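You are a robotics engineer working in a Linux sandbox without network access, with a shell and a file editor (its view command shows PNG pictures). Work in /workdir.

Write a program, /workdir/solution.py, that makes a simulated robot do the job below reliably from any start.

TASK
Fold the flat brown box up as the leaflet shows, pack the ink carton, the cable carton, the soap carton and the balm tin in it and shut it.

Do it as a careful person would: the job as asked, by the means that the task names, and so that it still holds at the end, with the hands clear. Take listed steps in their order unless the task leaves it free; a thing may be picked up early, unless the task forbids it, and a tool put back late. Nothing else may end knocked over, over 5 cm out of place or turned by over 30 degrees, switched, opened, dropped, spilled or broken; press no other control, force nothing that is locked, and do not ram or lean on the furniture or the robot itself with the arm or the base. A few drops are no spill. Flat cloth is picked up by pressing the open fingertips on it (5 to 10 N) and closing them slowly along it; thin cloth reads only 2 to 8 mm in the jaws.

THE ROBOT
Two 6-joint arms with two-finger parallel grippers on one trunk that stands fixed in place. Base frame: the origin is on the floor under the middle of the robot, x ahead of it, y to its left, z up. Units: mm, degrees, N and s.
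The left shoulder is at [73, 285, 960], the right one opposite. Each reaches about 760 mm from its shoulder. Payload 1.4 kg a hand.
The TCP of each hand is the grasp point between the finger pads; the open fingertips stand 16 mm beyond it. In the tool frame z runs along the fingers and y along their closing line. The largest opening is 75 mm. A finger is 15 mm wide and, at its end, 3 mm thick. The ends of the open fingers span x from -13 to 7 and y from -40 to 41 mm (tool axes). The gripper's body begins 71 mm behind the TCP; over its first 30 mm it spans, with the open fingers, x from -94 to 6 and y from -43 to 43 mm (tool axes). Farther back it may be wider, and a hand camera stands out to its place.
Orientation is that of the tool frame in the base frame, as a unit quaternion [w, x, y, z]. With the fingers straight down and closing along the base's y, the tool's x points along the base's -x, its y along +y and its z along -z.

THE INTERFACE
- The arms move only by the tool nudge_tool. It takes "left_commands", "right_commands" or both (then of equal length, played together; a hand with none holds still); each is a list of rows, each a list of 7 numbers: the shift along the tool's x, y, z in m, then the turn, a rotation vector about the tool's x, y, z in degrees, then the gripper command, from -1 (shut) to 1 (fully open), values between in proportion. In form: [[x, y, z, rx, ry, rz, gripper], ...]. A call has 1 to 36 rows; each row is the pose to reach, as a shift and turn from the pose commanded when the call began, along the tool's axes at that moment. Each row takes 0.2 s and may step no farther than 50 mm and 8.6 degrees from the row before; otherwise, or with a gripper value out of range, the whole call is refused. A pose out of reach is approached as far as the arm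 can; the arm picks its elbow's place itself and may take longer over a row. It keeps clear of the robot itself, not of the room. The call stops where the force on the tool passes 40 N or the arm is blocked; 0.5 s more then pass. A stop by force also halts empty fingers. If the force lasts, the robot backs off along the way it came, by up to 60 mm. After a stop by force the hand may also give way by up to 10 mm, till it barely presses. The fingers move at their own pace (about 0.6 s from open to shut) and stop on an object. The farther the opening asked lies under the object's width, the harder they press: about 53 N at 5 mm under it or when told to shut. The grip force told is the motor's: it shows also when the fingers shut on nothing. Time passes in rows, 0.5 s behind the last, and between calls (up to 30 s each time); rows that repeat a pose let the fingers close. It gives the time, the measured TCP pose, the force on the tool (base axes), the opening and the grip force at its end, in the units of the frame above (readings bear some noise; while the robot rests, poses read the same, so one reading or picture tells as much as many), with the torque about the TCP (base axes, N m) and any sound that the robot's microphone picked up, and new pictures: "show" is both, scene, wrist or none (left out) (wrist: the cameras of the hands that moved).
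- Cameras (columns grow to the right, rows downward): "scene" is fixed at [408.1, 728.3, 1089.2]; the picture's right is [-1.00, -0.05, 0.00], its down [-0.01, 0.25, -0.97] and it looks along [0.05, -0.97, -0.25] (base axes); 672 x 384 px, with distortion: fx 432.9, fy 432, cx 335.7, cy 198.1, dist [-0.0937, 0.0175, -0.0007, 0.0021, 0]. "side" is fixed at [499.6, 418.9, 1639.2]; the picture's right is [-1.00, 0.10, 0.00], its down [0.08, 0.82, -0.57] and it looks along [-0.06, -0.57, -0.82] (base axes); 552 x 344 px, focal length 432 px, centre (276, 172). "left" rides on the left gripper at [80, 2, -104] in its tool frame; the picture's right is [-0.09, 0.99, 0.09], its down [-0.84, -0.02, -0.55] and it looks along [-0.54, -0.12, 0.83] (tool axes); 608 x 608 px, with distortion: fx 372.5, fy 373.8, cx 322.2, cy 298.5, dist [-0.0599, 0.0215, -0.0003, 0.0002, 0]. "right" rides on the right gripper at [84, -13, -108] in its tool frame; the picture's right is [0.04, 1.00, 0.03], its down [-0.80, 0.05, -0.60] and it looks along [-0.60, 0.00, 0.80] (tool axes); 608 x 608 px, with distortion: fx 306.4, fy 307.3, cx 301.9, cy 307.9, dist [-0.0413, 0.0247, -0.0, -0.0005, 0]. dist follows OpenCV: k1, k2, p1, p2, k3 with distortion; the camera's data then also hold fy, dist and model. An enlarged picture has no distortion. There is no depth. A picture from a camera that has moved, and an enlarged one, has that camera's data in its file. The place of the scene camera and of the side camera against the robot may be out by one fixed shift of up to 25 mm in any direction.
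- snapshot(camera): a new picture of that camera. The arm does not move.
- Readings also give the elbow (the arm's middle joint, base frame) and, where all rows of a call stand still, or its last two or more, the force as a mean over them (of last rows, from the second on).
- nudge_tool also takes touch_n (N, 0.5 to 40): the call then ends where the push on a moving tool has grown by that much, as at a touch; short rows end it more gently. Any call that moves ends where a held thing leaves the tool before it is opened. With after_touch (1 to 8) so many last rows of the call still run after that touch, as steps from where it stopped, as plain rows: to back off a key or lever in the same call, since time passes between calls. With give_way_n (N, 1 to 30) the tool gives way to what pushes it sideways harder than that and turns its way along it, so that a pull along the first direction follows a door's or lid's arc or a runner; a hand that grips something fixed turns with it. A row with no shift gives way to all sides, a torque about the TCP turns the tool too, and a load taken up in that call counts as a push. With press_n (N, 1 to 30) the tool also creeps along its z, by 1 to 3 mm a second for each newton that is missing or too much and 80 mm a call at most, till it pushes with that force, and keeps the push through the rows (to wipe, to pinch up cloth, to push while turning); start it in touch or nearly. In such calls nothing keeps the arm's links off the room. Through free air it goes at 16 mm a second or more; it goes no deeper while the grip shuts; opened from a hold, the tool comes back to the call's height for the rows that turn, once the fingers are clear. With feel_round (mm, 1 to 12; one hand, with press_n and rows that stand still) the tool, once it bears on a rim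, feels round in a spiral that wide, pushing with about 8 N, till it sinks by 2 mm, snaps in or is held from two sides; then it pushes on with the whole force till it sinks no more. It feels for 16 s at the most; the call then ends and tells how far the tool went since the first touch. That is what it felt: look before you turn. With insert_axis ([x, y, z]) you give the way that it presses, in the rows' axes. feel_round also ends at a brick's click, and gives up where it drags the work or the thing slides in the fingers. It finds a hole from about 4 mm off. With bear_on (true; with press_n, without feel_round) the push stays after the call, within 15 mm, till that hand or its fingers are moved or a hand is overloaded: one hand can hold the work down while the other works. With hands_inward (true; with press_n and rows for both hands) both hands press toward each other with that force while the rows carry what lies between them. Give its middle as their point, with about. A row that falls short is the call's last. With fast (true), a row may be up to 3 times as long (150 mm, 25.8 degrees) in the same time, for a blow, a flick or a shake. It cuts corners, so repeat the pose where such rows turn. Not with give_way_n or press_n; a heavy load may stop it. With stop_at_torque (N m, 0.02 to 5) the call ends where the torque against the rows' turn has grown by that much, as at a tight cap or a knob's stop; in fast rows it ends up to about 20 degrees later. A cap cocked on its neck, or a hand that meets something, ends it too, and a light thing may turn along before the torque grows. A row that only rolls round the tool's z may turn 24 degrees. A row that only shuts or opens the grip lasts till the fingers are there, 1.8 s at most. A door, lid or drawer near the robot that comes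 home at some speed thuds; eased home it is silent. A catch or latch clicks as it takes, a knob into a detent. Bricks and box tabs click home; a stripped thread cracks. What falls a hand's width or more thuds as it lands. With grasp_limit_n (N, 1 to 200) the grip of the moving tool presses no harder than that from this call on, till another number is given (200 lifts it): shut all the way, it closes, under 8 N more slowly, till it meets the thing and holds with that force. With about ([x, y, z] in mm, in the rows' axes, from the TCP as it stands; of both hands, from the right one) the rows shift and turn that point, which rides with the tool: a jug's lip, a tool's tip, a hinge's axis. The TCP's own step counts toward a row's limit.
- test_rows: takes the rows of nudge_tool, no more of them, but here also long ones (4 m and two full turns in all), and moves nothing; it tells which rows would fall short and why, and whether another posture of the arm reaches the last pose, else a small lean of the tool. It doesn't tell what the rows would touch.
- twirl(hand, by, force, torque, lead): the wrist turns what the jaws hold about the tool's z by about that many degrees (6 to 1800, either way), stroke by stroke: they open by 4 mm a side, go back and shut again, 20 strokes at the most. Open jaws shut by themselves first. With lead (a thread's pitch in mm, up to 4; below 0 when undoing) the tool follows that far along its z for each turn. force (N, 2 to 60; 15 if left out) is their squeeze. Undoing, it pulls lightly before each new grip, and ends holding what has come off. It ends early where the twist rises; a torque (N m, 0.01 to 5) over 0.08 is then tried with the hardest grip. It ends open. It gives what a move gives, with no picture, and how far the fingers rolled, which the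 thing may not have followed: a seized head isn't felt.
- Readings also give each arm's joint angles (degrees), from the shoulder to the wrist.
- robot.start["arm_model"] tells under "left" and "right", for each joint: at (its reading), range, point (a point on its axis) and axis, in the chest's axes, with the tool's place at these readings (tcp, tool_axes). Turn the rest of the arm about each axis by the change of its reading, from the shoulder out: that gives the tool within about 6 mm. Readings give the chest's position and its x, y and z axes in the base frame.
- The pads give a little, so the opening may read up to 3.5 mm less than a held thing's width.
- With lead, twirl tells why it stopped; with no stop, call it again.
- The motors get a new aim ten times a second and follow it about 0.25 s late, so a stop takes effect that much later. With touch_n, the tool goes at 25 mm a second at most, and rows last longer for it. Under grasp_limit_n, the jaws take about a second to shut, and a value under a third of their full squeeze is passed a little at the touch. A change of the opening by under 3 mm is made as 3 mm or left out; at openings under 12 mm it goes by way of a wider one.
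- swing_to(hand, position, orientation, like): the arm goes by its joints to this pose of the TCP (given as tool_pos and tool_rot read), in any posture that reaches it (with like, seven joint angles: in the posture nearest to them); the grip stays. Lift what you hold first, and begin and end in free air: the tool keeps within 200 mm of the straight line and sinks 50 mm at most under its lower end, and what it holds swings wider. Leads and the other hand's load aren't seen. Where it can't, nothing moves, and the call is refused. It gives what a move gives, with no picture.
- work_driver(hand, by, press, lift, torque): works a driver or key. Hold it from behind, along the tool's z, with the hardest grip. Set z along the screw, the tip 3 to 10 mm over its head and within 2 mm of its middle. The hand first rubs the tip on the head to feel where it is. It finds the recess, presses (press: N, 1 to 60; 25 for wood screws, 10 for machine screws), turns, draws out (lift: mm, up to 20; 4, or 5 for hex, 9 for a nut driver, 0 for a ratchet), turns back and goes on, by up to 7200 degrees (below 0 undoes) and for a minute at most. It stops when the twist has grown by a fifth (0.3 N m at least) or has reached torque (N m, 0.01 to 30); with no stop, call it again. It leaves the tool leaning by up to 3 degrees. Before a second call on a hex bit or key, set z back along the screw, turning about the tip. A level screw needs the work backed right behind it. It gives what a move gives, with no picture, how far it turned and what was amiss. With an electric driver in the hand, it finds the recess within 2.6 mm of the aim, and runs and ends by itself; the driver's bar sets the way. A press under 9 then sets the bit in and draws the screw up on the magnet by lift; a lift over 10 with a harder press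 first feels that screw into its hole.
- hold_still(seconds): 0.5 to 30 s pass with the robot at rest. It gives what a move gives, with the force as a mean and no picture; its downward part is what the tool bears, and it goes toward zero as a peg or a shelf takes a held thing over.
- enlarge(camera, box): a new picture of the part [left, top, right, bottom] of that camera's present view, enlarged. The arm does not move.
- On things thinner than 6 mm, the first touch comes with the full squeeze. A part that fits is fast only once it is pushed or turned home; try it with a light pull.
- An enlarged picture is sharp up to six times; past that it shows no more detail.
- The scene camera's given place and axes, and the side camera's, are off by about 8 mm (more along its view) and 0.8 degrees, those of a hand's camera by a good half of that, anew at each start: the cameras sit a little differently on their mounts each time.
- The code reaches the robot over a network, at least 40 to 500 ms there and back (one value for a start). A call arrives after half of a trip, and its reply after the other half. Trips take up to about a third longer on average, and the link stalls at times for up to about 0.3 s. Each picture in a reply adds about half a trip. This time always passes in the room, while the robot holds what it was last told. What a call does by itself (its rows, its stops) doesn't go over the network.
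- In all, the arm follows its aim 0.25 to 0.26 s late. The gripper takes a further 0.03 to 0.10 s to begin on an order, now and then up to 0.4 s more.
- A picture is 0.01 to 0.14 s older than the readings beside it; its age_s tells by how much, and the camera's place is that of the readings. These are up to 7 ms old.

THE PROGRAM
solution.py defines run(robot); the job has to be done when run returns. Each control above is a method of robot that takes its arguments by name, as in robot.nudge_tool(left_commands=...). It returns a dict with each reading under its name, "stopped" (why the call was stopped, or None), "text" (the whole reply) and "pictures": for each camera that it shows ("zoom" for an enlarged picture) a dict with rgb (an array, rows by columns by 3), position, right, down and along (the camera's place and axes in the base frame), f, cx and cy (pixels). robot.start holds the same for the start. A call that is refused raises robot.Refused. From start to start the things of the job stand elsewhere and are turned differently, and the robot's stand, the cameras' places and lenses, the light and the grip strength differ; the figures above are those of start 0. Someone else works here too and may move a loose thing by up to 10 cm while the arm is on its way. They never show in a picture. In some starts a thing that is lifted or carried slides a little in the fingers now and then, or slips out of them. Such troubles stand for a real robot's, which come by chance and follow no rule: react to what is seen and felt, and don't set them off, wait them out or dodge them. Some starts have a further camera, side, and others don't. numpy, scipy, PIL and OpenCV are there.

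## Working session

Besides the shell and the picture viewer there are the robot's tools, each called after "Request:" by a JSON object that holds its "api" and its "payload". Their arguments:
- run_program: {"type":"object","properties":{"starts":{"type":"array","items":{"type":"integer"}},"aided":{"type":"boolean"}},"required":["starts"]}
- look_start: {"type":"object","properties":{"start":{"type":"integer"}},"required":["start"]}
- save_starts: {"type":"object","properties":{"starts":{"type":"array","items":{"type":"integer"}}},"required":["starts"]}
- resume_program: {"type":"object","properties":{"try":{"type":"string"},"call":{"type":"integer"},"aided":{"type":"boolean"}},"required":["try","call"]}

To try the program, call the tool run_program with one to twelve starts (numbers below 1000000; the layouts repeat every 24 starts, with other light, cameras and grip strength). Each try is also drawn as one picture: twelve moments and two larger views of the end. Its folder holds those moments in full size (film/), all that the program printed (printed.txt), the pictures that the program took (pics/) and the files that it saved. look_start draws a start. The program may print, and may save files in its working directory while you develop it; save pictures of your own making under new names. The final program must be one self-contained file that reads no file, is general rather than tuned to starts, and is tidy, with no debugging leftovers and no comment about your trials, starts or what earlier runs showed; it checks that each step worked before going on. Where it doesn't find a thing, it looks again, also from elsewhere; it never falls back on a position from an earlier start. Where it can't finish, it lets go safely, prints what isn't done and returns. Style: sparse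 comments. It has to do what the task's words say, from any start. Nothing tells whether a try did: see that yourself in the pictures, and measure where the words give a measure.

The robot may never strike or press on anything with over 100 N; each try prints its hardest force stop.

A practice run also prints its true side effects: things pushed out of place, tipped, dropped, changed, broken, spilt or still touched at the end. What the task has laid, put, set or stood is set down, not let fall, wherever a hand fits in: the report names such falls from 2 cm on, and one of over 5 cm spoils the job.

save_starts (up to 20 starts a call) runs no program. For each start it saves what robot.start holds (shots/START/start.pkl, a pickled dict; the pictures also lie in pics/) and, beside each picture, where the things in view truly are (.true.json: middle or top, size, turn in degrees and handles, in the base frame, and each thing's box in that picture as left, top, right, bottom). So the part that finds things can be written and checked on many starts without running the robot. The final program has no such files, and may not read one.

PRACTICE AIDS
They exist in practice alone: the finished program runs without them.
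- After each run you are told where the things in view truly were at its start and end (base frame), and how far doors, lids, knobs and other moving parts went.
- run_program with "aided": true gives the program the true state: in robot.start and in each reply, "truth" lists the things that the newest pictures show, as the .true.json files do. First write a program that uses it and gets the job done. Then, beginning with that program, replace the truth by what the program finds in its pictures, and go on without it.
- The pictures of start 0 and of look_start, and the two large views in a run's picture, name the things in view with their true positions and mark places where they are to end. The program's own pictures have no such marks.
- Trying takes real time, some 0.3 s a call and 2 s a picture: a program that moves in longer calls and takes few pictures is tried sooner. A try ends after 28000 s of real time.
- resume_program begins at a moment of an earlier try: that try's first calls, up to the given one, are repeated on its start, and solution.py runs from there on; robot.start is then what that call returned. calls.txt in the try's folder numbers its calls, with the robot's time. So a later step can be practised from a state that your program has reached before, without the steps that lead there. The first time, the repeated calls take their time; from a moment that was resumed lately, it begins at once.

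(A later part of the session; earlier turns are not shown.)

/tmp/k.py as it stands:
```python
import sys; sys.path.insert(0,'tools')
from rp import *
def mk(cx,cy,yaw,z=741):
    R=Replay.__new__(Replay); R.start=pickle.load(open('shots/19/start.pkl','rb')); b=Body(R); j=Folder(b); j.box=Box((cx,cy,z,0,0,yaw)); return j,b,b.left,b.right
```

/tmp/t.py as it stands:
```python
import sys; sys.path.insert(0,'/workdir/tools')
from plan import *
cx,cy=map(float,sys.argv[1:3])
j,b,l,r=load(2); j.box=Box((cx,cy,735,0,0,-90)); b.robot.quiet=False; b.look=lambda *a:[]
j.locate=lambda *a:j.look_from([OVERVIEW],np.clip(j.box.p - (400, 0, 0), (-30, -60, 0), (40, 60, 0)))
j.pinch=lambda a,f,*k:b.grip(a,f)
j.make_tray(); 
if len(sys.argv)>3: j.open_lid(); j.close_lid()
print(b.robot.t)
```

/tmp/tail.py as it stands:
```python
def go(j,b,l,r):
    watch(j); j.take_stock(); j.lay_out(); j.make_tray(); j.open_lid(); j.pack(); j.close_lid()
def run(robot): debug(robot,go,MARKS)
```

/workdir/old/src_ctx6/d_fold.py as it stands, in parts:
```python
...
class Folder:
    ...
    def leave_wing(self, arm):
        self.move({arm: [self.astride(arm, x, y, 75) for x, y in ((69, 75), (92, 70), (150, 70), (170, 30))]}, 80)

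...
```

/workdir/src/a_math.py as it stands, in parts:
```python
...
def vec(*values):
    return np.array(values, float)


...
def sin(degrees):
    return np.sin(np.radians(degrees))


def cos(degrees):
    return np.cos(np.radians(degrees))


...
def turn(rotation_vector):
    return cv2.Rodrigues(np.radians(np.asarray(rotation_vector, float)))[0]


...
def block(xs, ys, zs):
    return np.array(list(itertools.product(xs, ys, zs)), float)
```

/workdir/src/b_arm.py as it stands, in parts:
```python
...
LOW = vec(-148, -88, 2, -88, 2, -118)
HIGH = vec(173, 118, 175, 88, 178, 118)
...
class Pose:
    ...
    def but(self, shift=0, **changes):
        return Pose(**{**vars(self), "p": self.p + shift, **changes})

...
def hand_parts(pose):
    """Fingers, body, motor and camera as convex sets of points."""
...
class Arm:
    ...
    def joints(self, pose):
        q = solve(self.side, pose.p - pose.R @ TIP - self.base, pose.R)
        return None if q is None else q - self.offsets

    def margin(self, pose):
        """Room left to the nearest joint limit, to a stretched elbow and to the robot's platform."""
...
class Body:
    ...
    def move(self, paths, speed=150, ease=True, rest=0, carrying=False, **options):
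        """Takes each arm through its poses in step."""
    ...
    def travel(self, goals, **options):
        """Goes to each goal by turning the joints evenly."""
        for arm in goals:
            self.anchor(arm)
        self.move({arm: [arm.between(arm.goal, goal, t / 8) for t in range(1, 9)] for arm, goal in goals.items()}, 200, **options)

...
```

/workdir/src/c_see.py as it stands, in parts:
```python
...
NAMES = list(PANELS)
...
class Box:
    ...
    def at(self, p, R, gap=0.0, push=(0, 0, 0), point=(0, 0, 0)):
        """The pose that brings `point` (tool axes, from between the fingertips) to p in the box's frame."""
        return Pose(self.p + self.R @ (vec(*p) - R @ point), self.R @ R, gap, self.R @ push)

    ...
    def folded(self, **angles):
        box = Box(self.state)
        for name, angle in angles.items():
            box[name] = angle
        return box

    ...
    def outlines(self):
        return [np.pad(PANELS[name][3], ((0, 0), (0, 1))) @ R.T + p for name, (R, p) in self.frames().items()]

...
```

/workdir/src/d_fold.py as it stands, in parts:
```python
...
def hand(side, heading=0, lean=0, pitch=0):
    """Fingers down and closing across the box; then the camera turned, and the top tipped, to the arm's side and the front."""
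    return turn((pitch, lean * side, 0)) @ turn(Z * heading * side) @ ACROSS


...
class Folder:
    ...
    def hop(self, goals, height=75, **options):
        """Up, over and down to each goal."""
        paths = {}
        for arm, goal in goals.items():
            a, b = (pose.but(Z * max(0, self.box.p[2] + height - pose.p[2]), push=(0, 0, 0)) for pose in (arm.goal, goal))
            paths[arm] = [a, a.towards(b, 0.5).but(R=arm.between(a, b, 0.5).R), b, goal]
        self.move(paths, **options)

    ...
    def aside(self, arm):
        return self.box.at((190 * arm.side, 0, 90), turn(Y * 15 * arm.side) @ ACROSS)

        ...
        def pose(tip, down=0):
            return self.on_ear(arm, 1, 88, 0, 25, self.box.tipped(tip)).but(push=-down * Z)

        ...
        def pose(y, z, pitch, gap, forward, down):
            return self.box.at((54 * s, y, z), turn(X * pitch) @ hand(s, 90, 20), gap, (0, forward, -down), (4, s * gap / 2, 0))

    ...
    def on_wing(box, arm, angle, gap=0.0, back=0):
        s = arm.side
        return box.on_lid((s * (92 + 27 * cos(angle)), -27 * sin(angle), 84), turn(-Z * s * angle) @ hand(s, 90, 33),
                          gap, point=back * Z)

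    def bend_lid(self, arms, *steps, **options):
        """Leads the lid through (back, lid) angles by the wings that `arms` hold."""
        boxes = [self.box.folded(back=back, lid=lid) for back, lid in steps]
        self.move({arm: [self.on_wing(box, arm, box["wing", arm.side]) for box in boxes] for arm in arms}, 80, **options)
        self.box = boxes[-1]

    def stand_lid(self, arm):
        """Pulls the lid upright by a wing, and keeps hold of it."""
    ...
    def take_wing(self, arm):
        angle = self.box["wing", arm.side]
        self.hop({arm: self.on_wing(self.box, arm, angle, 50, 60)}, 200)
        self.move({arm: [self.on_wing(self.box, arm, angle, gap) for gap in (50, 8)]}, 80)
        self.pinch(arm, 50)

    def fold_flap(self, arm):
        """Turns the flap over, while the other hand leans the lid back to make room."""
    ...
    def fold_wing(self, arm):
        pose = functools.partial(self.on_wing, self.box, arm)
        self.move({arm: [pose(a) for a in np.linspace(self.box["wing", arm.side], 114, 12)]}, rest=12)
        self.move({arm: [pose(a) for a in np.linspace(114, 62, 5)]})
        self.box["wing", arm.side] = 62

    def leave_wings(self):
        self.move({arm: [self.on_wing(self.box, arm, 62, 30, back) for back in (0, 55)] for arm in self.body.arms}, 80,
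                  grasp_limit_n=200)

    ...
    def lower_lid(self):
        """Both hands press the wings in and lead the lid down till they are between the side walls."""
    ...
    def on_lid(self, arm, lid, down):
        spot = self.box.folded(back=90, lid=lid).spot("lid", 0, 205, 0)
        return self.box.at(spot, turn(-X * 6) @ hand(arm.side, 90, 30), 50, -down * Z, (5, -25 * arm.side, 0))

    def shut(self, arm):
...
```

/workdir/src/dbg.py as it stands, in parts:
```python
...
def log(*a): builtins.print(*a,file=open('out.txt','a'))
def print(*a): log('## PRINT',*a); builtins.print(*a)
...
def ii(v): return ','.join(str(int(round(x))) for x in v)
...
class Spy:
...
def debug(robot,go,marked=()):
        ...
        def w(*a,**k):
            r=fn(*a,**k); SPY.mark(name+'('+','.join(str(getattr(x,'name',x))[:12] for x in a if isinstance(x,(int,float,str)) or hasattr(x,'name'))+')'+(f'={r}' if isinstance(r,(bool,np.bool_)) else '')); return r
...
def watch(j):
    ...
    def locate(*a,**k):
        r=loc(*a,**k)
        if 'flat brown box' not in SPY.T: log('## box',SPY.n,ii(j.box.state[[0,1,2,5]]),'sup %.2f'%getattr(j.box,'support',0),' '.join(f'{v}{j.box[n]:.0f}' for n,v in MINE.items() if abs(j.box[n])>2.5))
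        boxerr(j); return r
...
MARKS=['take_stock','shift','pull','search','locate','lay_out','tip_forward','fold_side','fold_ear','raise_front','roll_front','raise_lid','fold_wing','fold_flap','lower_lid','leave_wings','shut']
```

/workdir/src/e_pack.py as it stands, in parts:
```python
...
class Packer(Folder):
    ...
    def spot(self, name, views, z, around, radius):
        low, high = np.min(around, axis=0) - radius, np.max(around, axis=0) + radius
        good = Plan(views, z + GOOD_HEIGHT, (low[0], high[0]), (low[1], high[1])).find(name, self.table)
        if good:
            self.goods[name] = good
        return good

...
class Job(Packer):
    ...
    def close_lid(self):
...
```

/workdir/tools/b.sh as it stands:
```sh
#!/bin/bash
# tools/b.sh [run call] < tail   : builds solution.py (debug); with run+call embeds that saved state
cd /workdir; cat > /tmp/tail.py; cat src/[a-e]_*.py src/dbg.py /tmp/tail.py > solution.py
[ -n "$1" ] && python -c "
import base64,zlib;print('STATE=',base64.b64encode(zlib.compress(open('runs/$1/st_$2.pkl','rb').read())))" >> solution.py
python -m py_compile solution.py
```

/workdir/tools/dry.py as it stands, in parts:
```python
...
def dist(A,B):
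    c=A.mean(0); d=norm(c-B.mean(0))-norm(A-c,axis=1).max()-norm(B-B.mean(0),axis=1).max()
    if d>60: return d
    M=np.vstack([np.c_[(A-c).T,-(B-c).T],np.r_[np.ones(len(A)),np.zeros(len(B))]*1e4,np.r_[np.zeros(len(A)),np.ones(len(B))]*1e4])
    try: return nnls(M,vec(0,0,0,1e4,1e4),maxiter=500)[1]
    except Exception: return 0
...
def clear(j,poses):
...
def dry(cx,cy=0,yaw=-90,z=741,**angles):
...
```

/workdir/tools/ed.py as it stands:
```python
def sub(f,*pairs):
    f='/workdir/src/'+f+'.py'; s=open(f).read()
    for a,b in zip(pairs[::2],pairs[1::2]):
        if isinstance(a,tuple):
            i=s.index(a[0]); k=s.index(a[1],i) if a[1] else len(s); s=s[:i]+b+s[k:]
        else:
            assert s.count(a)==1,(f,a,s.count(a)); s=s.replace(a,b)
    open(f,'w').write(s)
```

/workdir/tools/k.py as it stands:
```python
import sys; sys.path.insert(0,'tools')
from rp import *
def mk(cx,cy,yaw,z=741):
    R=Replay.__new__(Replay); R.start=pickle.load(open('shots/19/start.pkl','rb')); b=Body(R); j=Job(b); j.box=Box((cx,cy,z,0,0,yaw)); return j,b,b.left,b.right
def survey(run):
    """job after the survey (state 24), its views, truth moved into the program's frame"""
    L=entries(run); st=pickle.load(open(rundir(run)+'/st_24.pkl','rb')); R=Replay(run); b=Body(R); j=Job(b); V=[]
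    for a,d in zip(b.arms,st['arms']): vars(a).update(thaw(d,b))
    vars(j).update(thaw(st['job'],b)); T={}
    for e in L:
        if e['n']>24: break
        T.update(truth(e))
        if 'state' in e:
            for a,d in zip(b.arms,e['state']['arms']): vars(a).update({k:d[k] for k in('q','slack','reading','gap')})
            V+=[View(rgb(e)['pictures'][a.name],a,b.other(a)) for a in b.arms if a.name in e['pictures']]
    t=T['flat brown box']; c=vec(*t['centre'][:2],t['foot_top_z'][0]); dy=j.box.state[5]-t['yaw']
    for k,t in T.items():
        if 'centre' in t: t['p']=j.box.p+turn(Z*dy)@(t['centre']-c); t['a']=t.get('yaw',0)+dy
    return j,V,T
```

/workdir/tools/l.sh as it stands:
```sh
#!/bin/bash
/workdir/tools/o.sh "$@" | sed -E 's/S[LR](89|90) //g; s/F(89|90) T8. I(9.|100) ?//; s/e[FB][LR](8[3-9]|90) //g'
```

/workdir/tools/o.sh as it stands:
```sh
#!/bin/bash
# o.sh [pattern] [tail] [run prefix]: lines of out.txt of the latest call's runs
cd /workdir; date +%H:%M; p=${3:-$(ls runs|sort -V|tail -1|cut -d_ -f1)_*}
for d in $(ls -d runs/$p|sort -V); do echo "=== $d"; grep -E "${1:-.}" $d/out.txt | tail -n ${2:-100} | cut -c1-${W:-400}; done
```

```bash
cd /workdir && cat > /tmp/p.py <<'E'
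import sys; sys.path.insert(0,'/workdir/tools')
from ed import sub
sub('d_fold',
'(s * (92 + 27 * cos(angle)), -27 * sin(angle), 84), turn(-Z * s * angle) @ hand(s, 90, 33)','(s * (92 + 20 * cos(angle)), -20 * sin(angle), 78), turn(-Z * s * angle) @ hand(s, 90, 55)',
'self.box["wing", arm.side], 114, 12','self.box["wing", arm.side], 120, 12','np.linspace(114, 62, 5)','np.linspace(120, 66, 5)',
'self.box["wing", arm.side] = 62','self.box["wing", arm.side] = 66','arm, 62, 30, back','arm, 66, 30, back',
'arm, 62, 15, 0, 22, 35','arm, 66, 15, 0, 22, 35','((62, 15, 0, 22), (70, 15, 2, 8)','((66, 15, 0, 22), (74, 15, 2, 8)',
'(38, -20, hand(-s, 0, 19, 12))','(42, -28, hand(-s, 0, 27, 12))')
E
python /tmp/p.py; tools/b.sh < tools/full.txt; python /tmp/t.py 400 0 1 2>&1 | grep -v look_from | awk '($1>=51 && $1<=62) || $1>=128 || !($1+0)' | cut -c1-150
```

```text
51 pin/hop r:42J5  
52 fold_ear/pin r:49J3  Rf:SR=5 Rb:SR=6
53 fold_ear/hop l:25J3  Rf:SR=5 Rb:SR=6
54 attempt/fold_ear l:20J3  Lf:eBL=0 Rf:SR=5 Rb:SR=6
55 <lambda>/grip l:20J3  Rf:SR=5 Rb:SR=6
56 fold_ear/twist_ear l:2J6 gap 27 body-body Rf:SR=5 Rb:SR=6 Lf:SL=4
57 fold_ear/twist_ear l:8J6 gap 28 body-body Lf:SL=6 Rf:SR=5 Rb:SR=6
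58 fold_ear/twist_ear l:23J3 gap 30 fB-body Rf:SR=5 Rb:SR=6
59 fold_ear/hop l:10J6 gap 33 cam-j5 Rf:SR=5 Rb:SR=6 Lf:SL=0
60 <lambda>/grip l:10J6 gap 33 cam-j5 Lf:SL=0 Lf:eBL=0 Rf:SR=5 Rb:SR=6
61 fold_ear/twist_ear l:16J6 gap 32 cam-j5 Lf:SL=0 Lf:eBL=0 Rf:SR=5 Rb:SR=6
62 fold_ear/twist_ear l:4J6 gap 32 cam-j5 Lf:SL=0 Lf:eBL=0 Rf:SR=5 Rb:SR=6
128 stand_lid/hop r:33J3  Lf:F=0 Lf:T=0 Lf:I=0 Lf:eFL=0
129 close_lid/stand_lid r:33J3  Lf:F=0 Lf:T=0 Lf:I=0 Lf:eFL=0 Rf:wR=0
130 <lambda>/grip r:35J5  Lf:F=0 Lf:T=0 Lf:I=0 Lf:eFL=0 Rf:wR=0
131 close_lid/let_go l:33plat  Lf:F=4 Lf:T=5 Lf:I=4 Lf:eFL=7 Rf:wR=0
132 let_go/hop l:31plat  Rf:wR=0
133 fold_flap/hop l:19J4  Rf:wR=0
134 close_lid/fold_flap l:27J3  Rf:wR=0 Lf:fl=0
135 <lambda>/grip l:31J3  Lf:fl=0 Rf:wR=0
136 fold_flap/twist l:18J4 r:23J3  Lf:fl=0 Rf:wR=0 Lf:L=0
137 fold_flap/twist l:30J4 r:29J3  Lf:L=0 Lf:fl=0 Rf:wR=0
138 close_lid/fold_flap l:34plat  Lf:fl=4 Rf:wR=0
139 take_wing/hop l:30J4  Rf:wR=0
140 close_lid/take_wing l:33J5  Rf:wR=0 Lf:wL=2
141 <lambda>/grip l:34J5  Lf:wL=0 Rf:wR=0
142 close_lid/bend_lid l:16plat r:13plat  Lf:wL=0 Rf:wR=0
143 close_lid/bend_lid l:21plat r:18plat  Lf:wL=0 Rf:wR=0
144 close_lid/fold_wing l:27plat  Lf:wL=0 Rf:wR=0 Lf:fl=0 Lb:fl=3
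145 close_lid/fold_wing l:27plat  Lf:fl=0 Rf:wR=0
146 close_lid/fold_wing r:27plat gap 14 body-j5 Lf:fl=7 Lf:wL=0 Rf:wR=0 Rf:fl=0 Rb:fl=3
147 close_lid/fold_wing r:27plat gap 33 body-j5 Lf:fl=7 Lf:wL=0 Rf:fl=0
148 close_lid/leave_wings l:20plat r:20plat  Lf:fl=0 Rf:fl=0
150 lower_lid/hop l:9J6 r:9J6  
151 close_lid/lower_lid l:12J6 r:12J6  Lf:wL=0 Rf:wR=0 Lf:L=0 Lf:fl=1 Rf:L=0 Rf:fl=1
152 close_lid/lower_lid l:20J6 r:20J6  Lf:L=0 Lf:fl=0 Lf:wL=0 Rf:L=0 Rf:fl=0 Rf:wR=0
153 close_lid/lower_lid l:11J6 r:11J6  
Traceback (most recent call last):
  File "/tmp/t.py", line 8, in <module>
    if len(sys.argv)>3: j.open_lid(); j.close_lid()
                                      ~~~~~~~~~~~^^
  File "<string>", line 1625, in close_lid
  File "<string>", line 1301, in lower_lid
  File "<string>", line 269, in move
rp.Missed: the left hand cannot reach [332.  87. 815.]
```

```bash
cd /workdir && cat > /tmp/e.py <<'E'
import sys; sys.path.insert(0,'/workdir/tools')
from dry import *
def astride(box,arm,wing,swing,lag,lean,a=84):
    s,depth=arm.side,28*sin(wing)
    R=turn(-X*lag)@turn(Z*s*swing)@hand(s,90,lean)
    gap=(depth+1.5)/abs(R[1,1])
    return box.on_lid((s*(93.5+28*cos(wing)),-depth,a),R,gap,point=(0,s*gap/2,0)),93.5+28*cos(wing)-gap*R[0,1]
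def base(pose):
    g=pose.gap/2; f=np.vstack([block((-25,6),(g,g+8),[-20]),block((-50,6),(g,g+16),[-47]),block((-95,6),(g,g+24),(-68,-78))])
    return [pose.p+q@pose.R.T for q in(f,f*(1,-1,1))]+hand_parts(pose)[2:]
j,b,l,r=dry(345,0,-90,S=89,F=90,T=90,I=90,e=88,fl=56)
for B,L,w,a in((50,45,66,72),(50,45,108,72),(88,37,108,80),(89,63,108,88),(89,63,80,88)):
    bx=j.box.folded(back=B,lid=L); bx['wing',1]=max(w,87*(L>60)); O=dict(zip(NAMES,bx.outlines())); res=[]
    for sw,lag,lean in itertools.product((0,15,30,45),(-15,0,15,30,45),(45,60,75,90)):
        p,xr=astride(bx,r,w,sw,lag,lean,a); m=min(r.margin(p.but(d)) for d in(vec(20,20,0),vec(-10,-20,0),vec(20,-20,0),vec(-10,20,0)))
        if m<5 or (xr>82 and w>70): continue
        P=base(p); c=[min(dist(q,O[n]) for q in P) for n in('lid',('wing',1),'flap',('side',1))]; h=min(q[:,2].min() for q in P[2:])-741
        if h>20: res.append((round(min(c[0]+2,c[1]+2,c[2],c[3]),1),sw,lag,lean,'m',round(m),'xr',round(xr),'gap',round(p.gap),ii(c)))
    print(B,L,w); [print('  ',*x) for x in sorted(res,reverse=True)[:7]]
bx=j.box.folded(back=50,lid=45); bx['wing',1]=120; O=dict(zip(NAMES,bx.outlines()))
for a in(62,70,78):
    print(a,[round(min(dist(q,O['flap']) for q in hand_parts(bx.on_lid((92+20*cos(120),-20*sin(120),a),turn(-Z*120)@hand(1,90,lean),3)))) for lean in(55,60,65,70)])
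E
python /tmp/e.py
```

```text
50 45 66
   16.8 0 30 75 m 12 xr 105 gap 31 28,15,38,61
   13.6 0 15 75 m 13 xr 105 gap 28 26,12,39,63
   10.4 0 0 75 m 13 xr 105 gap 27 25,8,36,63
   9.9 0 30 60 m 16 xr 105 gap 31 18,8,24,65
   9.1 0 -15 75 m 14 xr 105 gap 28 25,7,33,61
   6.5 0 15 60 m 27 xr 105 gap 28 19,4,26,64
   5.4 15 0 60 m 12 xr 98 gap 28 9,3,16,63
50 45 108
   3.3 15 15 60 m 8 xr 77 gap 30 7,1,7,62
   2.3 15 0 60 m 17 xr 77 gap 29 1,4,2,63
   0.0 30 0 45 m 9 xr 69 gap 32 0,0,0,66
   0.0 30 -15 45 m 11 xr 68 gap 34 0,0,0,68
   0.0 15 15 45 m 14 xr 77 gap 30 7,0,0,67
   0.0 15 0 45 m 28 xr 77 gap 29 0,0,0,62
   0.0 15 -15 60 m 18 xr 77 gap 30 0,0,0,62
88 37 108
   3.4 15 15 60 m 22 xr 77 gap 30 7,1,7,55
   2.2 15 0 60 m 22 xr 77 gap 29 1,5,2,53
   2.0 15 45 60 m 18 xr 74 gap 41 0,0,6,46
   2.0 15 30 60 m 21 xr 76 gap 34 1,0,3,55
   0.0 30 45 45 m 8 xr 62 gap 46 0,0,0,56
   0.0 30 30 45 m 12 xr 66 gap 38 0,0,0,61
   0.0 30 15 45 m 15 xr 68 gap 34 7,0,0,61
89 63 108
   8.6 15 15 75 m 5 xr 77 gap 30 7,8,17,18
   6.6 15 15 60 m 12 xr 77 gap 30 7,5,7,21
   5.1 30 15 60 m 6 xr 68 gap 34 11,3,6,25
   3.3 30 0 60 m 5 xr 69 gap 32 2,6,3,24
   2.0 15 45 60 m 24 xr 74 gap 41 0,0,4,23
   2.0 15 30 60 m 24 xr 76 gap 34 4,0,4,22
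   0.0 45 15 45 m 7 xr 56 gap 41 6,0,0,30
89 63 80
   8.2 30 15 45 m 17 xr 81 gap 35 7,6,9,31
   5.2 30 30 45 m 16 xr 79 gap 39 9,3,7,33
   2.3 30 45 45 m 14 xr 75 gap 47 0,1,6,33
62 [0, 0, 0, 0]
70 [0, 0, 0, 0]
78 [0, 0, 0, 0]
```

```bash
cd /workdir && cat > /tmp/e.py <<'E'
import sys; sys.path.insert(0,'/workdir/tools')
from dry import *
def wing(box,arm,angle,lean,a=78):
    s=arm.side
    return box.on_lid((s * (92 + 20 * cos(angle)), -20 * sin(angle), a), turn(-Z * s * angle) @ hand(s, 90, lean),3)
def flap(box,arm,angle,lean): return box.on_lid((40 * arm.side, -12*sin(angle), 122+12*cos(angle)), turn(X * angle) @ hand(arm.side, 90, lean),3)
for cx,cy in((335,0),(350,-25),(350,25)):
    j,b,l,r=dry(cx,cy,-90,S=89,w=66); B=j.box
    for lean in(20,35,50,65):
        j.box=B.folded(back=50,lid=42,flap=100)
        try: c=clear(j,[wing(j.box,l,66,55),flap(j.box,r,100,lean)]); c=(round(c[0][0]),c[0][1],{k:round(v) for k,v in c[1].items()})
        except Exception as e: c=e
        print(cx,cy,lean,[round(min(r.margin(flap(B.folded(back=50-k,lid=42),r,a,lean)) for a in(0,50,100))) for k in(0,6,12,18)],c)
bx=B.folded(back=50,lid=45,flap=56); O=dict(zip(NAMES,bx.outlines()))
for w in(95,100,106,112): print(w,[round(min(dist(q,O['flap']) for q in hand_parts(wing(bx,r,w,lean,66)))) for lean in(55,65,75)])
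E
python /tmp/e.py
```

```text
335 0 20 [-34, -22, -99, -99] (61, 'motor-fA', {'Lf:fl': 7, 'Lf:wL': 0, 'Rf:fl': 0})
335 0 35 [-37, -26, -14, -99] (61, 'body-fore', {'Lf:fl': 7, 'Lf:wL': 0, 'Rf:fl': 0})
335 0 50 [-37, -26, -16, -5] (64, 'j5-fore', {'Lf:fl': 7, 'Lf:wL': 0, 'Rf:fl': 0})
335 0 65 [-31, -22, -13, -4] (60, 'body-fA', {'Lf:fl': 7, 'Lf:wL': 0, 'Rf:L': 7, 'Rf:fl': 0, 'Rf:wR': 0, 'Rb:wR': 0})
350 -25 20 [-36, -23, -99, -99] (61, 'motor-fA', {'Lf:fl': 7, 'Lf:wL': 0, 'Rf:fl': 0})
350 -25 35 [-39, -27, -15, -99] (63, 'motor-fB', {'Lf:fl': 7, 'Lf:wL': 0, 'Rf:fl': 0})
350 -25 50 [-37, -26, -15, -5] (68, 'wrist-fore', {'Lf:fl': 7, 'Lf:wL': 0, 'Rf:fl': 0})
350 -25 65 [-31, -21, -11, -2] (60, 'body-fA', {'Lf:fl': 7, 'Lf:wL': 0, 'Rf:L': 7, 'Rf:fl': 0, 'Rf:wR': 0, 'Rb:wR': 0})
350 25 20 [-27, -16, -99, -99] (61, 'motor-fA', {'Lf:fl': 7, 'Lf:wL': 0, 'Rf:fl': 0})
350 25 35 [-30, -19, -8, -99] (63, 'motor-fB', {'Lf:fl': 7, 'Lf:wL': 0, 'Rf:fl': 0})
350 25 50 [-30, -20, -10, 0] (69, 'fA-body', {'Lf:fl': 7, 'Lf:wL': 0, 'Rf:fl': 0})
350 25 65 [-24, -16, -8, 1] (60, 'body-fA', {'Lf:fl': 7, 'Lf:wL': 0, 'Rf:L': 7, 'Rf:fl': 0, 'Rf:wR': 0, 'Rb:wR': 0})
95 [0, 0, 13]
100 [0, 0, 11]
106 [0, 0, 8]
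112 [0, 0, 5]
```

```bash
cd /workdir && cat > /tmp/p.py <<'E'
import sys; sys.path.insert(0,'/workdir/tools')
from ed import sub
sub('d_fold',
'(s * (92 + 20 * cos(angle)), -20 * sin(angle), 78), turn(-Z * s * angle) @ hand(s, 90, 55)','(s * (92 + 25 * cos(angle)), -25 * sin(angle), 78), turn(-Z * s * angle) @ hand(s, 90, 45)',
('    def astride(','    def lower_lid('),
'''    def astride(box, arm, wing, force=0, room=0, out=0, swing=15, lean=60):
        """From the side: one fingertip on the wing, the other behind the lid."""
        s, depth = arm.side, 28 * sin(wing)
        R = turn(-X * np.interp(box["back"] + box["lid"], (90, 120), (0, 15))) @ turn(Z * s * swing) @ hand(s, 90, lean)
        gap = (depth + 1.5 + room) / abs(R[1, 1])
        return box.on_lid((s * (93.5 + 28 * cos(wing) + out), -depth, 84), R, gap, -s * force * X, (0, s * gap / 2, 0))

''',
'arm, 66, 15, 0, 22, 35','arm, 66, 0, 22, 35, 8','((66, 15, 0, 22), (74, 15, 2, 8), (90, 15, 3, 3), (108, 15, 3))','((66, 0, 22, 0, 8), (74, 2, 10, 0, 8), (90, 3, 5, 0, 10), (108, 3))',
'(((70, 40, 18), (88, 37, 22)), ((89, 50, 26), (89, 63, 30)))','(((65, 48), (88, 38)), ((89, 50), (89, 63)))',
'''arm, 108, swing).but(push=arm.goal.push)
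                             for back, lid, swing in steps]''','''arm, 108).but(push=arm.goal.push)
                             for back, lid in steps]''',
'arm, 76, 42)','arm, 82, swing=35, lean=45)')
sub('e_pack',('        self.fold_flap(left)','        self.locate("lid")'),
'''        self.take_wing(left)
        self.fold_wing(left)
        self.fold_wing(right)
        self.leave_wing(right)
        self.fold_flap(right)
        self.move({right: self.aside(right).but(90 * Z)})
        self.bend_lid(left, (52, 50), (44, 80), rest=12)
        self.bend_lid(left, (44, 62), (44, 46))
        self.leave_wing(left)
''')
sub('d_fold',('    def leave_wings(','    @staticmethod\n    def astride'),
'''    def leave_wing(self, arm):
        self.move({arm: [self.on_wing(self.box, arm, self.box["wing", arm.side], 16, back) for back in (0, 55)]}, 80, grasp_limit_n=200)

''',
('    def bend_lid(','    def stand_lid('),
'''    def bend_lid(self, arm, *steps, **options):
        """Leads the lid through (back, lid) angles by the wing that is held."""
        boxes = [self.box.folded(back=back, lid=lid) for back, lid in steps]
        self.move({arm: [self.on_wing(box, arm, box["wing", arm.side]) for box in boxes]}, 80, **options)
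        self.box = boxes[-1]

''')
sub('dbg',"'leave_wings',","'leave_wing',")
E
python /tmp/p.py; tools/b.sh < tools/full.txt; python /tmp/t.py 400 0 1 2>&1 | grep -v look_from | awk '$1>=133 || !($1+0)' | cut -c1-150
```

```text
133 take_wing/hop l:25J4  Rf:wR=0
134 close_lid/take_wing l:37J4  Rf:wR=0 Lf:wL=2
135 <lambda>/grip l:40J3  Lf:wL=0 Rf:wR=0
136 close_lid/fold_wing l:41J3  Lf:wL=0 Rf:wR=0 Lf:fl=1
137 close_lid/fold_wing l:41plat  Lf:fl=3 Rf:wR=0
138 close_lid/fold_wing r:41J3 gap 20 body-j5 Lf:wL=0 Rf:wR=0 Rf:fl=1
139 close_lid/fold_wing r:41plat gap 34 body-j5 Lf:wL=0 Rf:fl=3
140 close_lid/leave_wing r:38plat  Lf:wL=0 Rf:wR=6
141 fold_flap/hop r:26J4  Lf:wL=0
142 close_lid/fold_flap r:27J3 gap 45 body-fA Lf:wL=0 Rf:fl=0
143 <lambda>/grip r:31J3 gap 45 body-fA Lf:wL=0 Rf:fl=0
144 fold_flap/twist r:18J4 l:38J3 gap 44 body-fA Lf:wL=0 Rf:fl=0 Lf:L=0 Lf:fl=2 Rf:L=0 Lb:fl=0
145 fold_flap/twist r:30J4 l:41plat  Lf:L=0 Lf:fl=1 Lb:fl=2 Lf:wL=0 Rf:L=0 Rf:fl=0
146 close_lid/fold_flap r:34plat  Lf:wL=0 Rf:fl=4
147 close_lid r:26J4  Lf:fl=4 Lf:wL=0
Traceback (most recent call last):
  File "/tmp/t.py", line 8, in <module>
    if len(sys.argv)>3: j.open_lid(); j.close_lid()
                                      ~~~~~~~~~~~^^
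  File "<string>", line 1622, in close_lid
  File "<string>", line 1230, in bend_lid
  File "<string>", line 269, in move
rp.Missed: the left hand cannot reach [385. 102. 823.]
```

```bash
cd /workdir && cat > /tmp/e.py <<'E'
import sys; sys.path.insert(0,'/workdir/tools')
from dry import *
def wing(box,arm,angle,lean,a=78,r=25):
    s=arm.side
    return box.on_lid((s * (92 + r * cos(angle)), -r * sin(angle), a), turn(-Z * s * angle) @ hand(s, 90, lean),3)
def why(a,p):
    q=a.joints(p)
    if q is None: return 'far'
    m=a.margin(p); w=np.minimum(q-LOW,HIGH-q); w[2]=(q[2]-22)/2
    return f'{m:.0f}'+('J%d'%(w.argmin()+1) if w.min()<m+.01 else 'pl')
for cx,cy in((335,0),(350,-25),(375,0)):
    j,b,l,r=dry(cx,cy,-90,S=89,w=66); B=j.box
    for lean in(25,33,40,45,52):
        cl=[]
        for f in(0,56,80,100):
            bx=B.folded(back=46,lid=22,flap=f); O=dict(zip(NAMES,bx.outlines())); cl.append(min(dist(q,O[n]) for q in hand_parts(wing(bx,r,66,lean,72,28)) for n in('flap','lid')))
        print(cx,cy,lean,[why(r,wing(B.folded(back=bb,lid=ll),r,66,lean,72,28)) for bb,ll in((46,22),(44,65),(44,72),(44,80),(35,80),(89,30))],ii(cl))
E
python /tmp/e.py
```

```text
335 0 25 ['24J3', '39pl', '31pl', '23pl', '33pl', '8pl'] 0,0,0,0
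335 0 33 ['31J3', '30pl', '23pl', '16pl', '25pl', '10pl'] 0,0,0,0
335 0 40 ['37J3', '24pl', '17pl', '9J4', '19pl', '10pl'] 11,0,1,2
335 0 45 ['40J3', '19pl', '14pl', '-7J4', '15pl', '7pl'] 18,3,4,5
335 0 52 ['45J3', '14pl', '-2J4', '-29J4', '-0J4', '-11J4'] 25,8,8,10
350 -25 25 ['23J3', '38pl', '30pl', '22pl', '32pl', '22pl'] 0,0,0,0
350 -25 33 ['30J3', '30pl', '22pl', '15pl', '24pl', '14pl'] 0,0,0,0
350 -25 40 ['36J3', '23pl', '16pl', '6J4', '18pl', '8pl'] 11,0,1,2
350 -25 45 ['40J3', '18pl', '13pl', '-10J4', '14pl', '5pl'] 18,3,4,5
350 -25 52 ['45J3', '13pl', '-4J4', '-31J4', '-2J4', '-15J4'] 25,8,8,10
375 0 25 ['14J3', '47pl', '38pl', '30pl', '40pl', '30pl'] 0,0,0,0
375 0 33 ['24J3', '38pl', '30pl', '23pl', '32pl', '22pl'] 0,0,0,0
375 0 40 ['31J3', '31pl', '24pl', '13J4', '26pl', '16pl'] 11,0,1,2
375 0 45 ['35J3', '27pl', '21pl', '-1J4', '23pl', '13pl'] 18,3,4,5
375 0 52 ['40J3', '22pl', '4J4', '-20J4', '6J4', '-5J4'] 25,8,8,10
```

```bash
cd /workdir && cat > /tmp/p.py <<'E'
import sys; sys.path.insert(0,'/workdir/tools')
from ed import sub
sub('d_fold','(s * (92 + 25 * cos(angle)), -25 * sin(angle), 78)','(s * (92 + 27 * cos(angle)), -27 * sin(angle), 72)')
sub('e_pack','(52, 50), (44, 80)','(52, 50), (40, 77)','(44, 62), (44, 46)','(42, 60), (42, 45)')
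E
python /tmp/p.py; tools/b.sh < tools/full.txt; python /tmp/t.py 400 0 1 2>&1 | grep -v look_from | awk '$1>=147 || !($1+0)' | cut -c1-150
tools/b.sh 052_start5 307 <<'E'
def go(j,b,l,r):
    watch(j); l.adrift=r.adrift=True; j.close_lid()
def run(robot): debug(robot,go,MARKS)
E
```

```text
147 close_lid r:26J4  Lf:fl=3 Lf:wL=0
148 close_lid/bend_lid l:15J4  Lf:fl=4 Lf:wL=0 L:table=27
149 close_lid/bend_lid l:19plat  Lf:L=0 Lf:fl=2 Lf:wL=0
150 close_lid/leave_wing l:42plat  Lf:fl=0 Lf:wL=6
152 lower_lid/hop l:16J4 r:16J4  
153 close_lid/lower_lid l:21J6 r:21J6  Lf:wL=0 Rf:wR=0 Lf:L=0 Lf:fl=1 Rf:L=0 Rf:fl=1
154 close_lid/lower_lid l:22J6 r:22J6  Lf:L=0 Lf:fl=0 Lf:wL=0 Rf:L=0 Rf:fl=0 Rf:wR=0
155 close_lid/lower_lid l:15plat r:15plat  
156 close_lid/lower_lid l:16plat r:16plat  Lf:L=0 Lf:fl=4 Lf:wL=0 Rf:L=0 Rf:fl=4 Rf:wR=0
157 close_lid/shut r:16J6 gap 15 fA-fA Lf:L=0 Lf:fl=7 Lf:wL=0
158 close_lid/shut r:46J3 gap 6 fA-fA Lf:L=0 Lf:fl=7 Lf:wL=0 Rf:L=0 Rf:fl=0
159 close_lid/shut l:14J6 gap 10 fA-fA Lf:L=8 Lf:wL=7 Rf:L=0 Rf:fl=0
160 close_lid/shut l:30J3 gap 35 body-fB Rf:L=0 Rf:fl=0 Lf:B=0 Lf:L=0
161 close_lid/shut r:47J3 l:34J3 gap 38 body-fB Lf:B=0 Lf:L=0 Rf:L=0 Rf:fl=0
162 close_lid/shut r:42plat  Lf:B=0 Lf:L=0 Rf:L=0 Rf:fl=0
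163 close_lid/shut r:37plat  Lf:B=0 Lf:L=0 Rf:L=0 Rf:fl=0 Rf:T=5 Rf:I=5
164 close_lid/shut r:38plat l:34J3 gap 36 body-body Lf:B=0 Lf:L=0 Rf:T=4 Rf:I=4 Rf:L=0 Rf:fl=0
165 close_lid/shut r:46J3 gap 35 body-j5 Lf:B=0 Lf:L=0 Rf:L=0 Rf:fl=0 Rf:F=7 Rf:T=7
166 close_lid/shut r:47J3 l:31J3 gap 39 body-j5 Rf:F=7 Rf:T=7 Rf:L=0 Rf:fl=0
167 close_lid/shut r:46J3  Rf:L=0 Rf:fl=0
566.5999999999995
```

```bash
cd /workdir && cat > /tmp/p.py <<'E'
import sys; sys.path.insert(0,'/workdir/tools')
from ed import sub
sub('d_fold','box.spot("lid", 0, 205, 0), box.spot("flap", 0, 265, 0)','box.spot("lid", 18 * arm.side, 205, 0), box.spot("flap", 18 * arm.side, 265, 0)',
'lid=lid).spot("lid", 0, 205, 0)','lid=lid).spot("lid", 18 * arm.side, 205, 0)','self.box.at((0, 74, 36)','self.box.at((18 * arm.side, 74, 36)')
E
python /tmp/p.py; tools/b.sh 052_start5 307 <<'E'
def go(j,b,l,r):
    watch(j); l.adrift=r.adrift=True; j.close_lid()
def run(robot): debug(robot,go,MARKS)
E
```

```text
(no output)
```

Request:
{"api": "resume_program", "payload": {"try": "052_start5", "call": 307, "aided": true}}

```text
start 5: the program ran to its end; ended at 840 s after 33 calls; force stops 0; side effects: none; picture: runs/053_start5/film.png
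truly, at the start (base frame, mm): flat brown box middle [379.0, -51.0, 746.0], turned -128.0 degrees; ink carton middle [263.0, 143.0, 753.0], turned 43.0 degrees; flat brown box inside top [381.0, -52.0, 747.0], turned -128.0 degrees; cable carton middle [367.0, 119.0, 756.0], turned 63.0 degrees; soap carton middle [306.0, -299.0, 753.0], turned -161.0 degrees; balm tin middle [418.0, -337.0, 753.0], turned -82.0 degrees; flat brown box wall top middle [284.0, 23.0, 746.0], turned to -0.0 degrees (shut 90.0, open 0.0); flat brown box inner wall middle [262.0, 40.0, 746.0], turned to -0.0 degrees (shut 90.0, open 0.0); flat brown box front wall middle [307.0, 5.0, 746.0], turned to -0.0 degrees (shut 90.0, open 0.0); flat brown box right back ear middle [378.0, -203.0, 746.0], turned to 0.0 degrees (shut 90.0, open 0.0); flat brown box right side middle [305.0, -147.0, 746.0], turned to 0.0 degrees (shut 90.0, open 0.0); flat brown box left front ear middle [380.0, 102.0, 746.0], turned to -0.0 degrees (shut 90.0, open 0.0); flat brown box right front ear middle [232.0, -91.0, 746.0], turned to -0.0 degrees (shut 90.0, open 0.0); flat brown box right lid wing middle [455.0, -249.0, 746.0], turned to 0.0 degrees (shut 90.0, open 0.0); flat brown box left side middle [454.0, 46.0, 746.0], turned to -0.0 degrees (shut 90.0, open 0.0); flat brown box back wall middle [452.0, -107.0, 746.0], turned to -0.0 degrees (shut 90.0, open 0.0)
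truly, at the end (base frame, mm): flat brown box middle [349.0, 6.0, 746.0], turned -92.0 degrees; ink carton middle [351.0, -24.0, 756.0], turned 87.0 degrees; flat brown box inside top [351.0, 6.0, 747.0], turned -92.0 degrees; cable carton middle [361.0, 52.0, 756.0], turned 89.0 degrees; soap carton middle [352.0, -31.0, 774.0], turned -93.0 degrees; balm tin middle [362.0, 43.0, 774.0], turned -77.0 degrees; flat brown box left side middle [353.0, 103.0, 771.0], turned to 88.8 degrees (shut 90.0, open 0.0); flat brown box right side middle [346.0, -91.0, 771.0], turned to 88.8 degrees (shut 90.0, open 0.0); flat brown box right lid wing middle [442.0, -97.0, 844.0], turned to 65.4 degrees (shut 90.0, open 0.0); flat brown box left front ear middle [289.0, 76.0, 771.0], turned to 89.6 degrees (shut 90.0, open 0.0); flat brown box left lid wing middle [449.0, 102.0, 844.0], turned to 65.5 degrees (shut 90.0, open 0.0); flat brown box right front ear middle [283.0, -59.0, 771.0], turned to 89.6 degrees (shut 90.0, open 0.0); flat brown box right back ear middle [412.0, -65.0, 771.0], turned to 84.8 degrees (shut 90.0, open 0.0); flat brown box left back ear middle [418.0, 73.0, 771.0], turned to 84.8 degrees (shut 90.0, open 0.0); flat brown box wall top middle [286.0, 9.0, 796.0], turned to 80.8 degrees (shut 90.0, open 0.0); flat brown box inner wall middle [290.0, 8.0, 772.0], turned to 98.3 degrees (shut 90.0, open 0.0)
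truly, parts that move: flat brown box wall top turns from 90 (shut) to 0 (open) degrees: -0 at the start, -0 to 98.3 on the way, 80.8 at the end; flat brown box inner wall turns from 90 (shut) to 0 (open) degrees: -0 at the start, -0 to 105.5 on the way, 98.3 at the end; flat brown box front wall turns from 90 (shut) to 0 (open) degrees: -0 at the start, -0 to 90.6 on the way, 89.5 at the end; flat brown box right back ear turns from 90 (shut) to 0 (open) degrees: 0 at the start, -71.9 to 144.1 on the way, 84.8 at the end; flat brown box right side turns from 90 (shut) to 0 (open) degrees: 0 at the start, 0 to 159 on the way, 88.8 at the end; flat brown box left front ear turns from 90 (shut) to 0 (open) degrees: -0 at the start, -69.7 to 149.2 on the way, 89.6 at the end; flat brown box right front ear turns from 90 (shut) to 0 (open) degrees: -0 at the start, -72 to 151.7 on the way, 89.6 at the end; flat brown box right lid wing turns from 90 (shut) to 0 (open) degrees: 0 at the start, 0 to 118.1 on the way, 65.4 at the end
exception
```

```bash
cd /workdir && sed -i 's|^/workdir/tools/o.sh.*|/workdir/tools/o.sh "$@" \| sed -E "s/S[LR](89\|90)\\?? //g; s/F(89\|90)\\?? //; s/T[89].\\?? //; s/I(8[6-9]\|9.\|100)\\?? //; s/e[FB][LR](8[3-9]\|90)\\?? //g; s/ [a-z_]+\\//  /" \| cut -c1-${C:-180}|' tools/l.sh; tools/l.sh | grep -v travel
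```

```text
12:44
===  053_start5
308  anchor L -191,-37,152 d -1,-1,-3 f 1,0,-1 g0 | 337,3,746,-92,0 wR7
309  anchor R 190,-24,153 d 0,0,-2 f 1,0,1 g0 | 337,3,746,-92,0 wR7
## 312 749s locate() | 337,3,746,-92,0 wR7
## box 330,1,745,-92 err [-1.   0.6  0.   0.4] sup 0.87 I87/98 wR0/7
313  hop L -56,-64,29 d -1,-1,-1 f -4,-1,7 g44 | 337,3,746,-92,0 B36
314  grip L -56,-63,29 d -1,0,-1 f -6,-2,11 g9 | 335,4,746,-91,0 B36
315  hop R 162,152,127 d 0,-1,0 f 0,0,0 g75 | 335,3,746,-91,0 B36 wR7
316  stand_lid R 119,87,119 d 0,3,-1 f 2,-1,3 g9 | 335,3,746,-91,0 L27 wR7
317  grip R 119,88,120 d 0,5,0 f 1,-1,2 g2 | 335,3,746,-91,0 L27 wR5
318  let_go L -56,-63,28 d -1,0,-2 f -6,-2,11 g41 | 335,3,746,-91,0 L27 wR5
319  hop L -205,-65,75 d 0,-2,0 f 1,1,-2 g41 | 335,3,746,-91,0 B64 L27 wR5
320  hop L -163,85,161 d -1,0,-2 f -2,-1,5 g50 | 335,3,746,-91,0 B64 L27 wR5
321  take_wing L -120,86,118 d -1,1,-2 f 0,0,1 g10 | 335,3,746,-91,0 B64 L27 wR5
322  grip L -120,88,119 d -1,2,-1 f -1,0,1 g2 | 333,3,746,-91,0 B64 L27 wR6
323  fold_wing L -77,60,117 d 2,-2,-3 f -1,3,-3 g2 | 328,1,746,-91,0 B60 L30 wL118 wR6
324  fold_wing L -104,60,119 d -1,-1,-1 f 1,1,-1 g2 | 328,5,746,-92,0 B60 L30 wL66 wR5
## 324 791s fold_wing(left) | 328,5,746,-92,0 B60 L30 wL66 wR5
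325  fold_wing R 78,61,119 d -1,-1,-1 f 1,1,-1 g2 | 328,7,746,-93,0 B60 L30 wL67 wR118
326  fold_wing R 105,60,119 d 2,-1,-1 f -1,1,-1 g2 | 327,1,746,-91,0 B60 L30 wL65 wR67
## 326 801s fold_wing(right) | 327,1,746,-91,0 B60 L30 wL65 wR67
327  leave_wing R 119,26,158 d 1,0,-1 f 2,-3,5 g16 | 327,1,746,-91,0 B60 L30 wL65 wR66
## 327 803s leave_wing(right) | 327,1,746,-91,0 B60 L30 wL65 wR66
328  hop R 59,78,224 d -2,0,-2 f 0,0,2 g60 | 327,1,746,-91,0 B60 L30 wL65 wR66
329  fold_flap R 45,86,183 d 1,2,0 f 0,0,0 g9 | 326,2,746,-92,0 B60 L30 fl2 wL65 wR65
330  grip R 45,85,182 d 1,2,-1 f 0,-1,2 g2 | 327,2,746,-92,0 B60 L30 fl10 wL65 wR65
331  twist L -104,105,112 d -1,-1,-2 f 0,-1,3 g2 R 46,135,151 d 1,0,-3 f 0,1,0 g2 | 330,6,747,-91,1 B38 L29 fl100 wL66 wR65
332  twist L -103,61,119 d -1,0,-1 f 0,0,0 g2 R 46,76,178 d 1,1,0 f 1,-3,2 g2 | 331,2,746,-91,0 B62 L27 fl56 wL66 wR65
333  fold_flap R 62,39,200 d 1,0,-1 f 0,-1,0 g30 | 331,2,746,-91,0 B62 L28 fl55 wL65 wR65
## 333 820s fold_flap(right) | 331,2,746,-91,0 B62 L28 fl55 wL65 wR65
334 close_lid R 190,-1,179 d 0,-1,-1 f 0,1,2 g0 | 331,2,746,-91,0 B62 L28 fl55 wL65 wR65
335  bend_lid L -103,50,87 d 0,-1,0 f 2,8,-4 g2 | 334,3,746,-92,0 B37 L80 fl55 wL66
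336  bend_lid L -103,90,112 d 0,7,4 f 0,-3,1 g2 | 350,6,746,-92,0 B48 L41 fl55 wL68 wR65
337  leave_wing L -119,48,148 d 0,-1,-1 f 0,0,0 g16 | 349,6,746,-92,0 B40 L42 fl55 wL66 wR65
## 337 834s leave_wing(left) | 349,6,746,-92,0 B40 L42 fl55 wL66 wR65
## 340 839s locate(lid) | 349,6,746,-92,0 B40? L42? fl55? wL66 wR65
## box 342,3,745,-92 err [-0.8  0.   0.  -0.2] sup 0.87 eBL79/85 T72/81 I92/98 wL58/66 wR60/65
## EXC <run_path>.Missed: the left hand cannot reach [465. 135. 915.] [('go', 1737), ('close_lid', 1626), ('w', 1698), ('lower_lid', 1291), ('hop', 1011), ('move', 269)]
## 340 839s end | 349,6,746,-92,0 B40? L42? fl55? wL66 wR65
```

```bash
cd /workdir && cat > /tmp/p.py <<'E'
import sys; sys.path.insert(0,'/workdir/tools')
from ed import sub
sub('d_fold','self.hop({arm: self.astride(self.box, arm, 66, 0, 22, 35, 8) for arm in arms}, 170)','self.body.travel({arm: self.astride(self.box, arm, 66, 0, 22, 45, 0) for arm in arms})',
'((66, 0, 22, 0, 8), (74, 2, 10, 0, 8), (90, 3, 5, 0, 10), (108, 3))','((66, 0, 22, 0, 0), (74, 2, 10, 0, 0), (90, 3, 5, 0, 4), (108, 3, 0, 0, 8))')
E
python /tmp/p.py; tools/b.sh 053_start5 340 <<'E'
def go(j,b,l,r):
    watch(j); log(j.box['back'],j.box['lid'])
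    for w,sw in((66,0),(90,4),(108,8),(108,15)): log([round(a.margin(j.astride(j.box,a,w,swing=sw))) for a in(l,r)])
    j.lower_lid(); j.shut(r); j.locate('lid')
def run(robot): debug(robot,go,MARKS)
E
```

```text
(no output)
```

Request:
{"api": "resume_program", "payload": {"try": "053_start5", "call": 340, "aided": true}}

```text
start 5: the program ran to its end; ended at 926 s after 45 calls; force stops 0; side effects: none; picture: runs/054_start5/film.png
truly, at the start (base frame, mm): flat brown box middle [379.0, -51.0, 746.0], turned -128.0 degrees; ink carton middle [263.0, 143.0, 753.0], turned 43.0 degrees; flat brown box inside top [381.0, -52.0, 747.0], turned -128.0 degrees; cable carton middle [367.0, 119.0, 756.0], turned 63.0 degrees; soap carton middle [306.0, -299.0, 753.0], turned -161.0 degrees; balm tin middle [418.0, -337.0, 753.0], turned -82.0 degrees; flat brown box wall top middle [284.0, 23.0, 746.0], turned to -0.0 degrees (shut 90.0, open 0.0); flat brown box inner wall middle [262.0, 40.0, 746.0], turned to -0.0 degrees (shut 90.0, open 0.0); flat brown box front wall middle [307.0, 5.0, 746.0], turned to -0.0 degrees (shut 90.0, open 0.0); flat brown box right back ear middle [378.0, -203.0, 746.0], turned to 0.0 degrees (shut 90.0, open 0.0); flat brown box right side middle [305.0, -147.0, 746.0], turned to 0.0 degrees (shut 90.0, open 0.0); flat brown box left front ear middle [380.0, 102.0, 746.0], turned to -0.0 degrees (shut 90.0, open 0.0); flat brown box right front ear middle [232.0, -91.0, 746.0], turned to -0.0 degrees (shut 90.0, open 0.0); flat brown box right lid wing middle [455.0, -249.0, 746.0], turned to 0.0 degrees (shut 90.0, open 0.0); flat brown box left side middle [454.0, 46.0, 746.0], turned to -0.0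 degrees (shut 90.0, open 0.0); flat brown box back wall middle [452.0, -107.0, 746.0], turned to -0.0 degrees (shut 90.0, open 0.0)
truly, at the end (base frame, mm): flat brown box middle [319.0, 26.0, 746.0], turned -85.0 degrees; ink carton middle [326.0, -4.0, 756.0], turned 93.0 degrees; flat brown box inside top [321.0, 26.0, 747.0], turned -85.0 degrees; cable carton middle [316.0, 73.0, 756.0], turned 97.0 degrees; soap carton middle [327.0, -12.0, 774.0], turned -88.0 degrees; balm tin middle [320.0, 65.0, 774.0], turned -69.0 degrees; flat brown box left lid wing middle [396.0, 143.0, 841.0], turned to -6.6 degrees (shut 90.0, open 0.0); flat brown box right lid wing middle [414.0, -78.0, 841.0], turned to -6.6 degrees (shut 90.0, open 0.0); flat brown box left back ear middle [379.0, 100.0, 771.0], turned to 85.2 degrees (shut 90.0, open 0.0); flat brown box left side middle [312.0, 122.0, 771.0], turned to 88.9 degrees (shut 90.0, open 0.0); hub cover middle [588.0, 264.0, 757.0], turned 77.0 degrees; flat brown box lid flap middle [366.0, 29.0, 903.0], turned to 54.8 degrees (shut 90.0, open 0.0); flat brown box lid middle [404.0, 32.0, 838.0], turned to 65.7 degrees (shut 90.0, open 0.0); flat brown box right side middle [327.0, -71.0, 771.0], turned to 88.8 degrees (shut 90.0, open 0.0); flat brown box right back ear middle [390.0, -38.0, 771.0], turned to 85.0 degrees (shut 90.0, open 0.0); flat brown box back wall middle [404.0, 32.0, 763.0], turned to 42.0 degrees (shut 90.0, open 0.0)
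truly, parts that move: flat brown box wall top turns from 90 (shut) to 0 (open) degrees: -0 at the start, -0 to 80.9 on the way, 80.8 at the end; flat brown box inner wall turns from 90 (shut) to 0 (open) degrees: -0 at the start, -0 to 99.5 on the way, 98.3 at the end; flat brown box front wall turns from 90 (shut) to 0 (open) degrees: -0 at the start, -0 to 89.6 on the way, 89.5 at the end; flat brown box right back ear turns from 90 (shut) to 0 (open) degrees: 0 at the start, 0 to 111.6 on the way, 85 at the end; flat brown box right side turns from 90 (shut) to 0 (open) degrees: 0 at the start, 0 to 89.8 on the way, 88.8 at the end; flat brown box left front ear turns from 90 (shut) to 0 (open) degrees: -0 at the start, -0 to 89.7 on the way, 89.6 at the end; flat brown box right front ear turns from 90 (shut) to 0 (open) degrees: -0 at the start, -0 to 89.9 on the way, 89.6 at the end; flat brown box right lid wing turns from 90 (shut) to 0 (open) degrees: 0 at the start, -26.5 to 118.1 on the way, -6.6 at the end
exception
```

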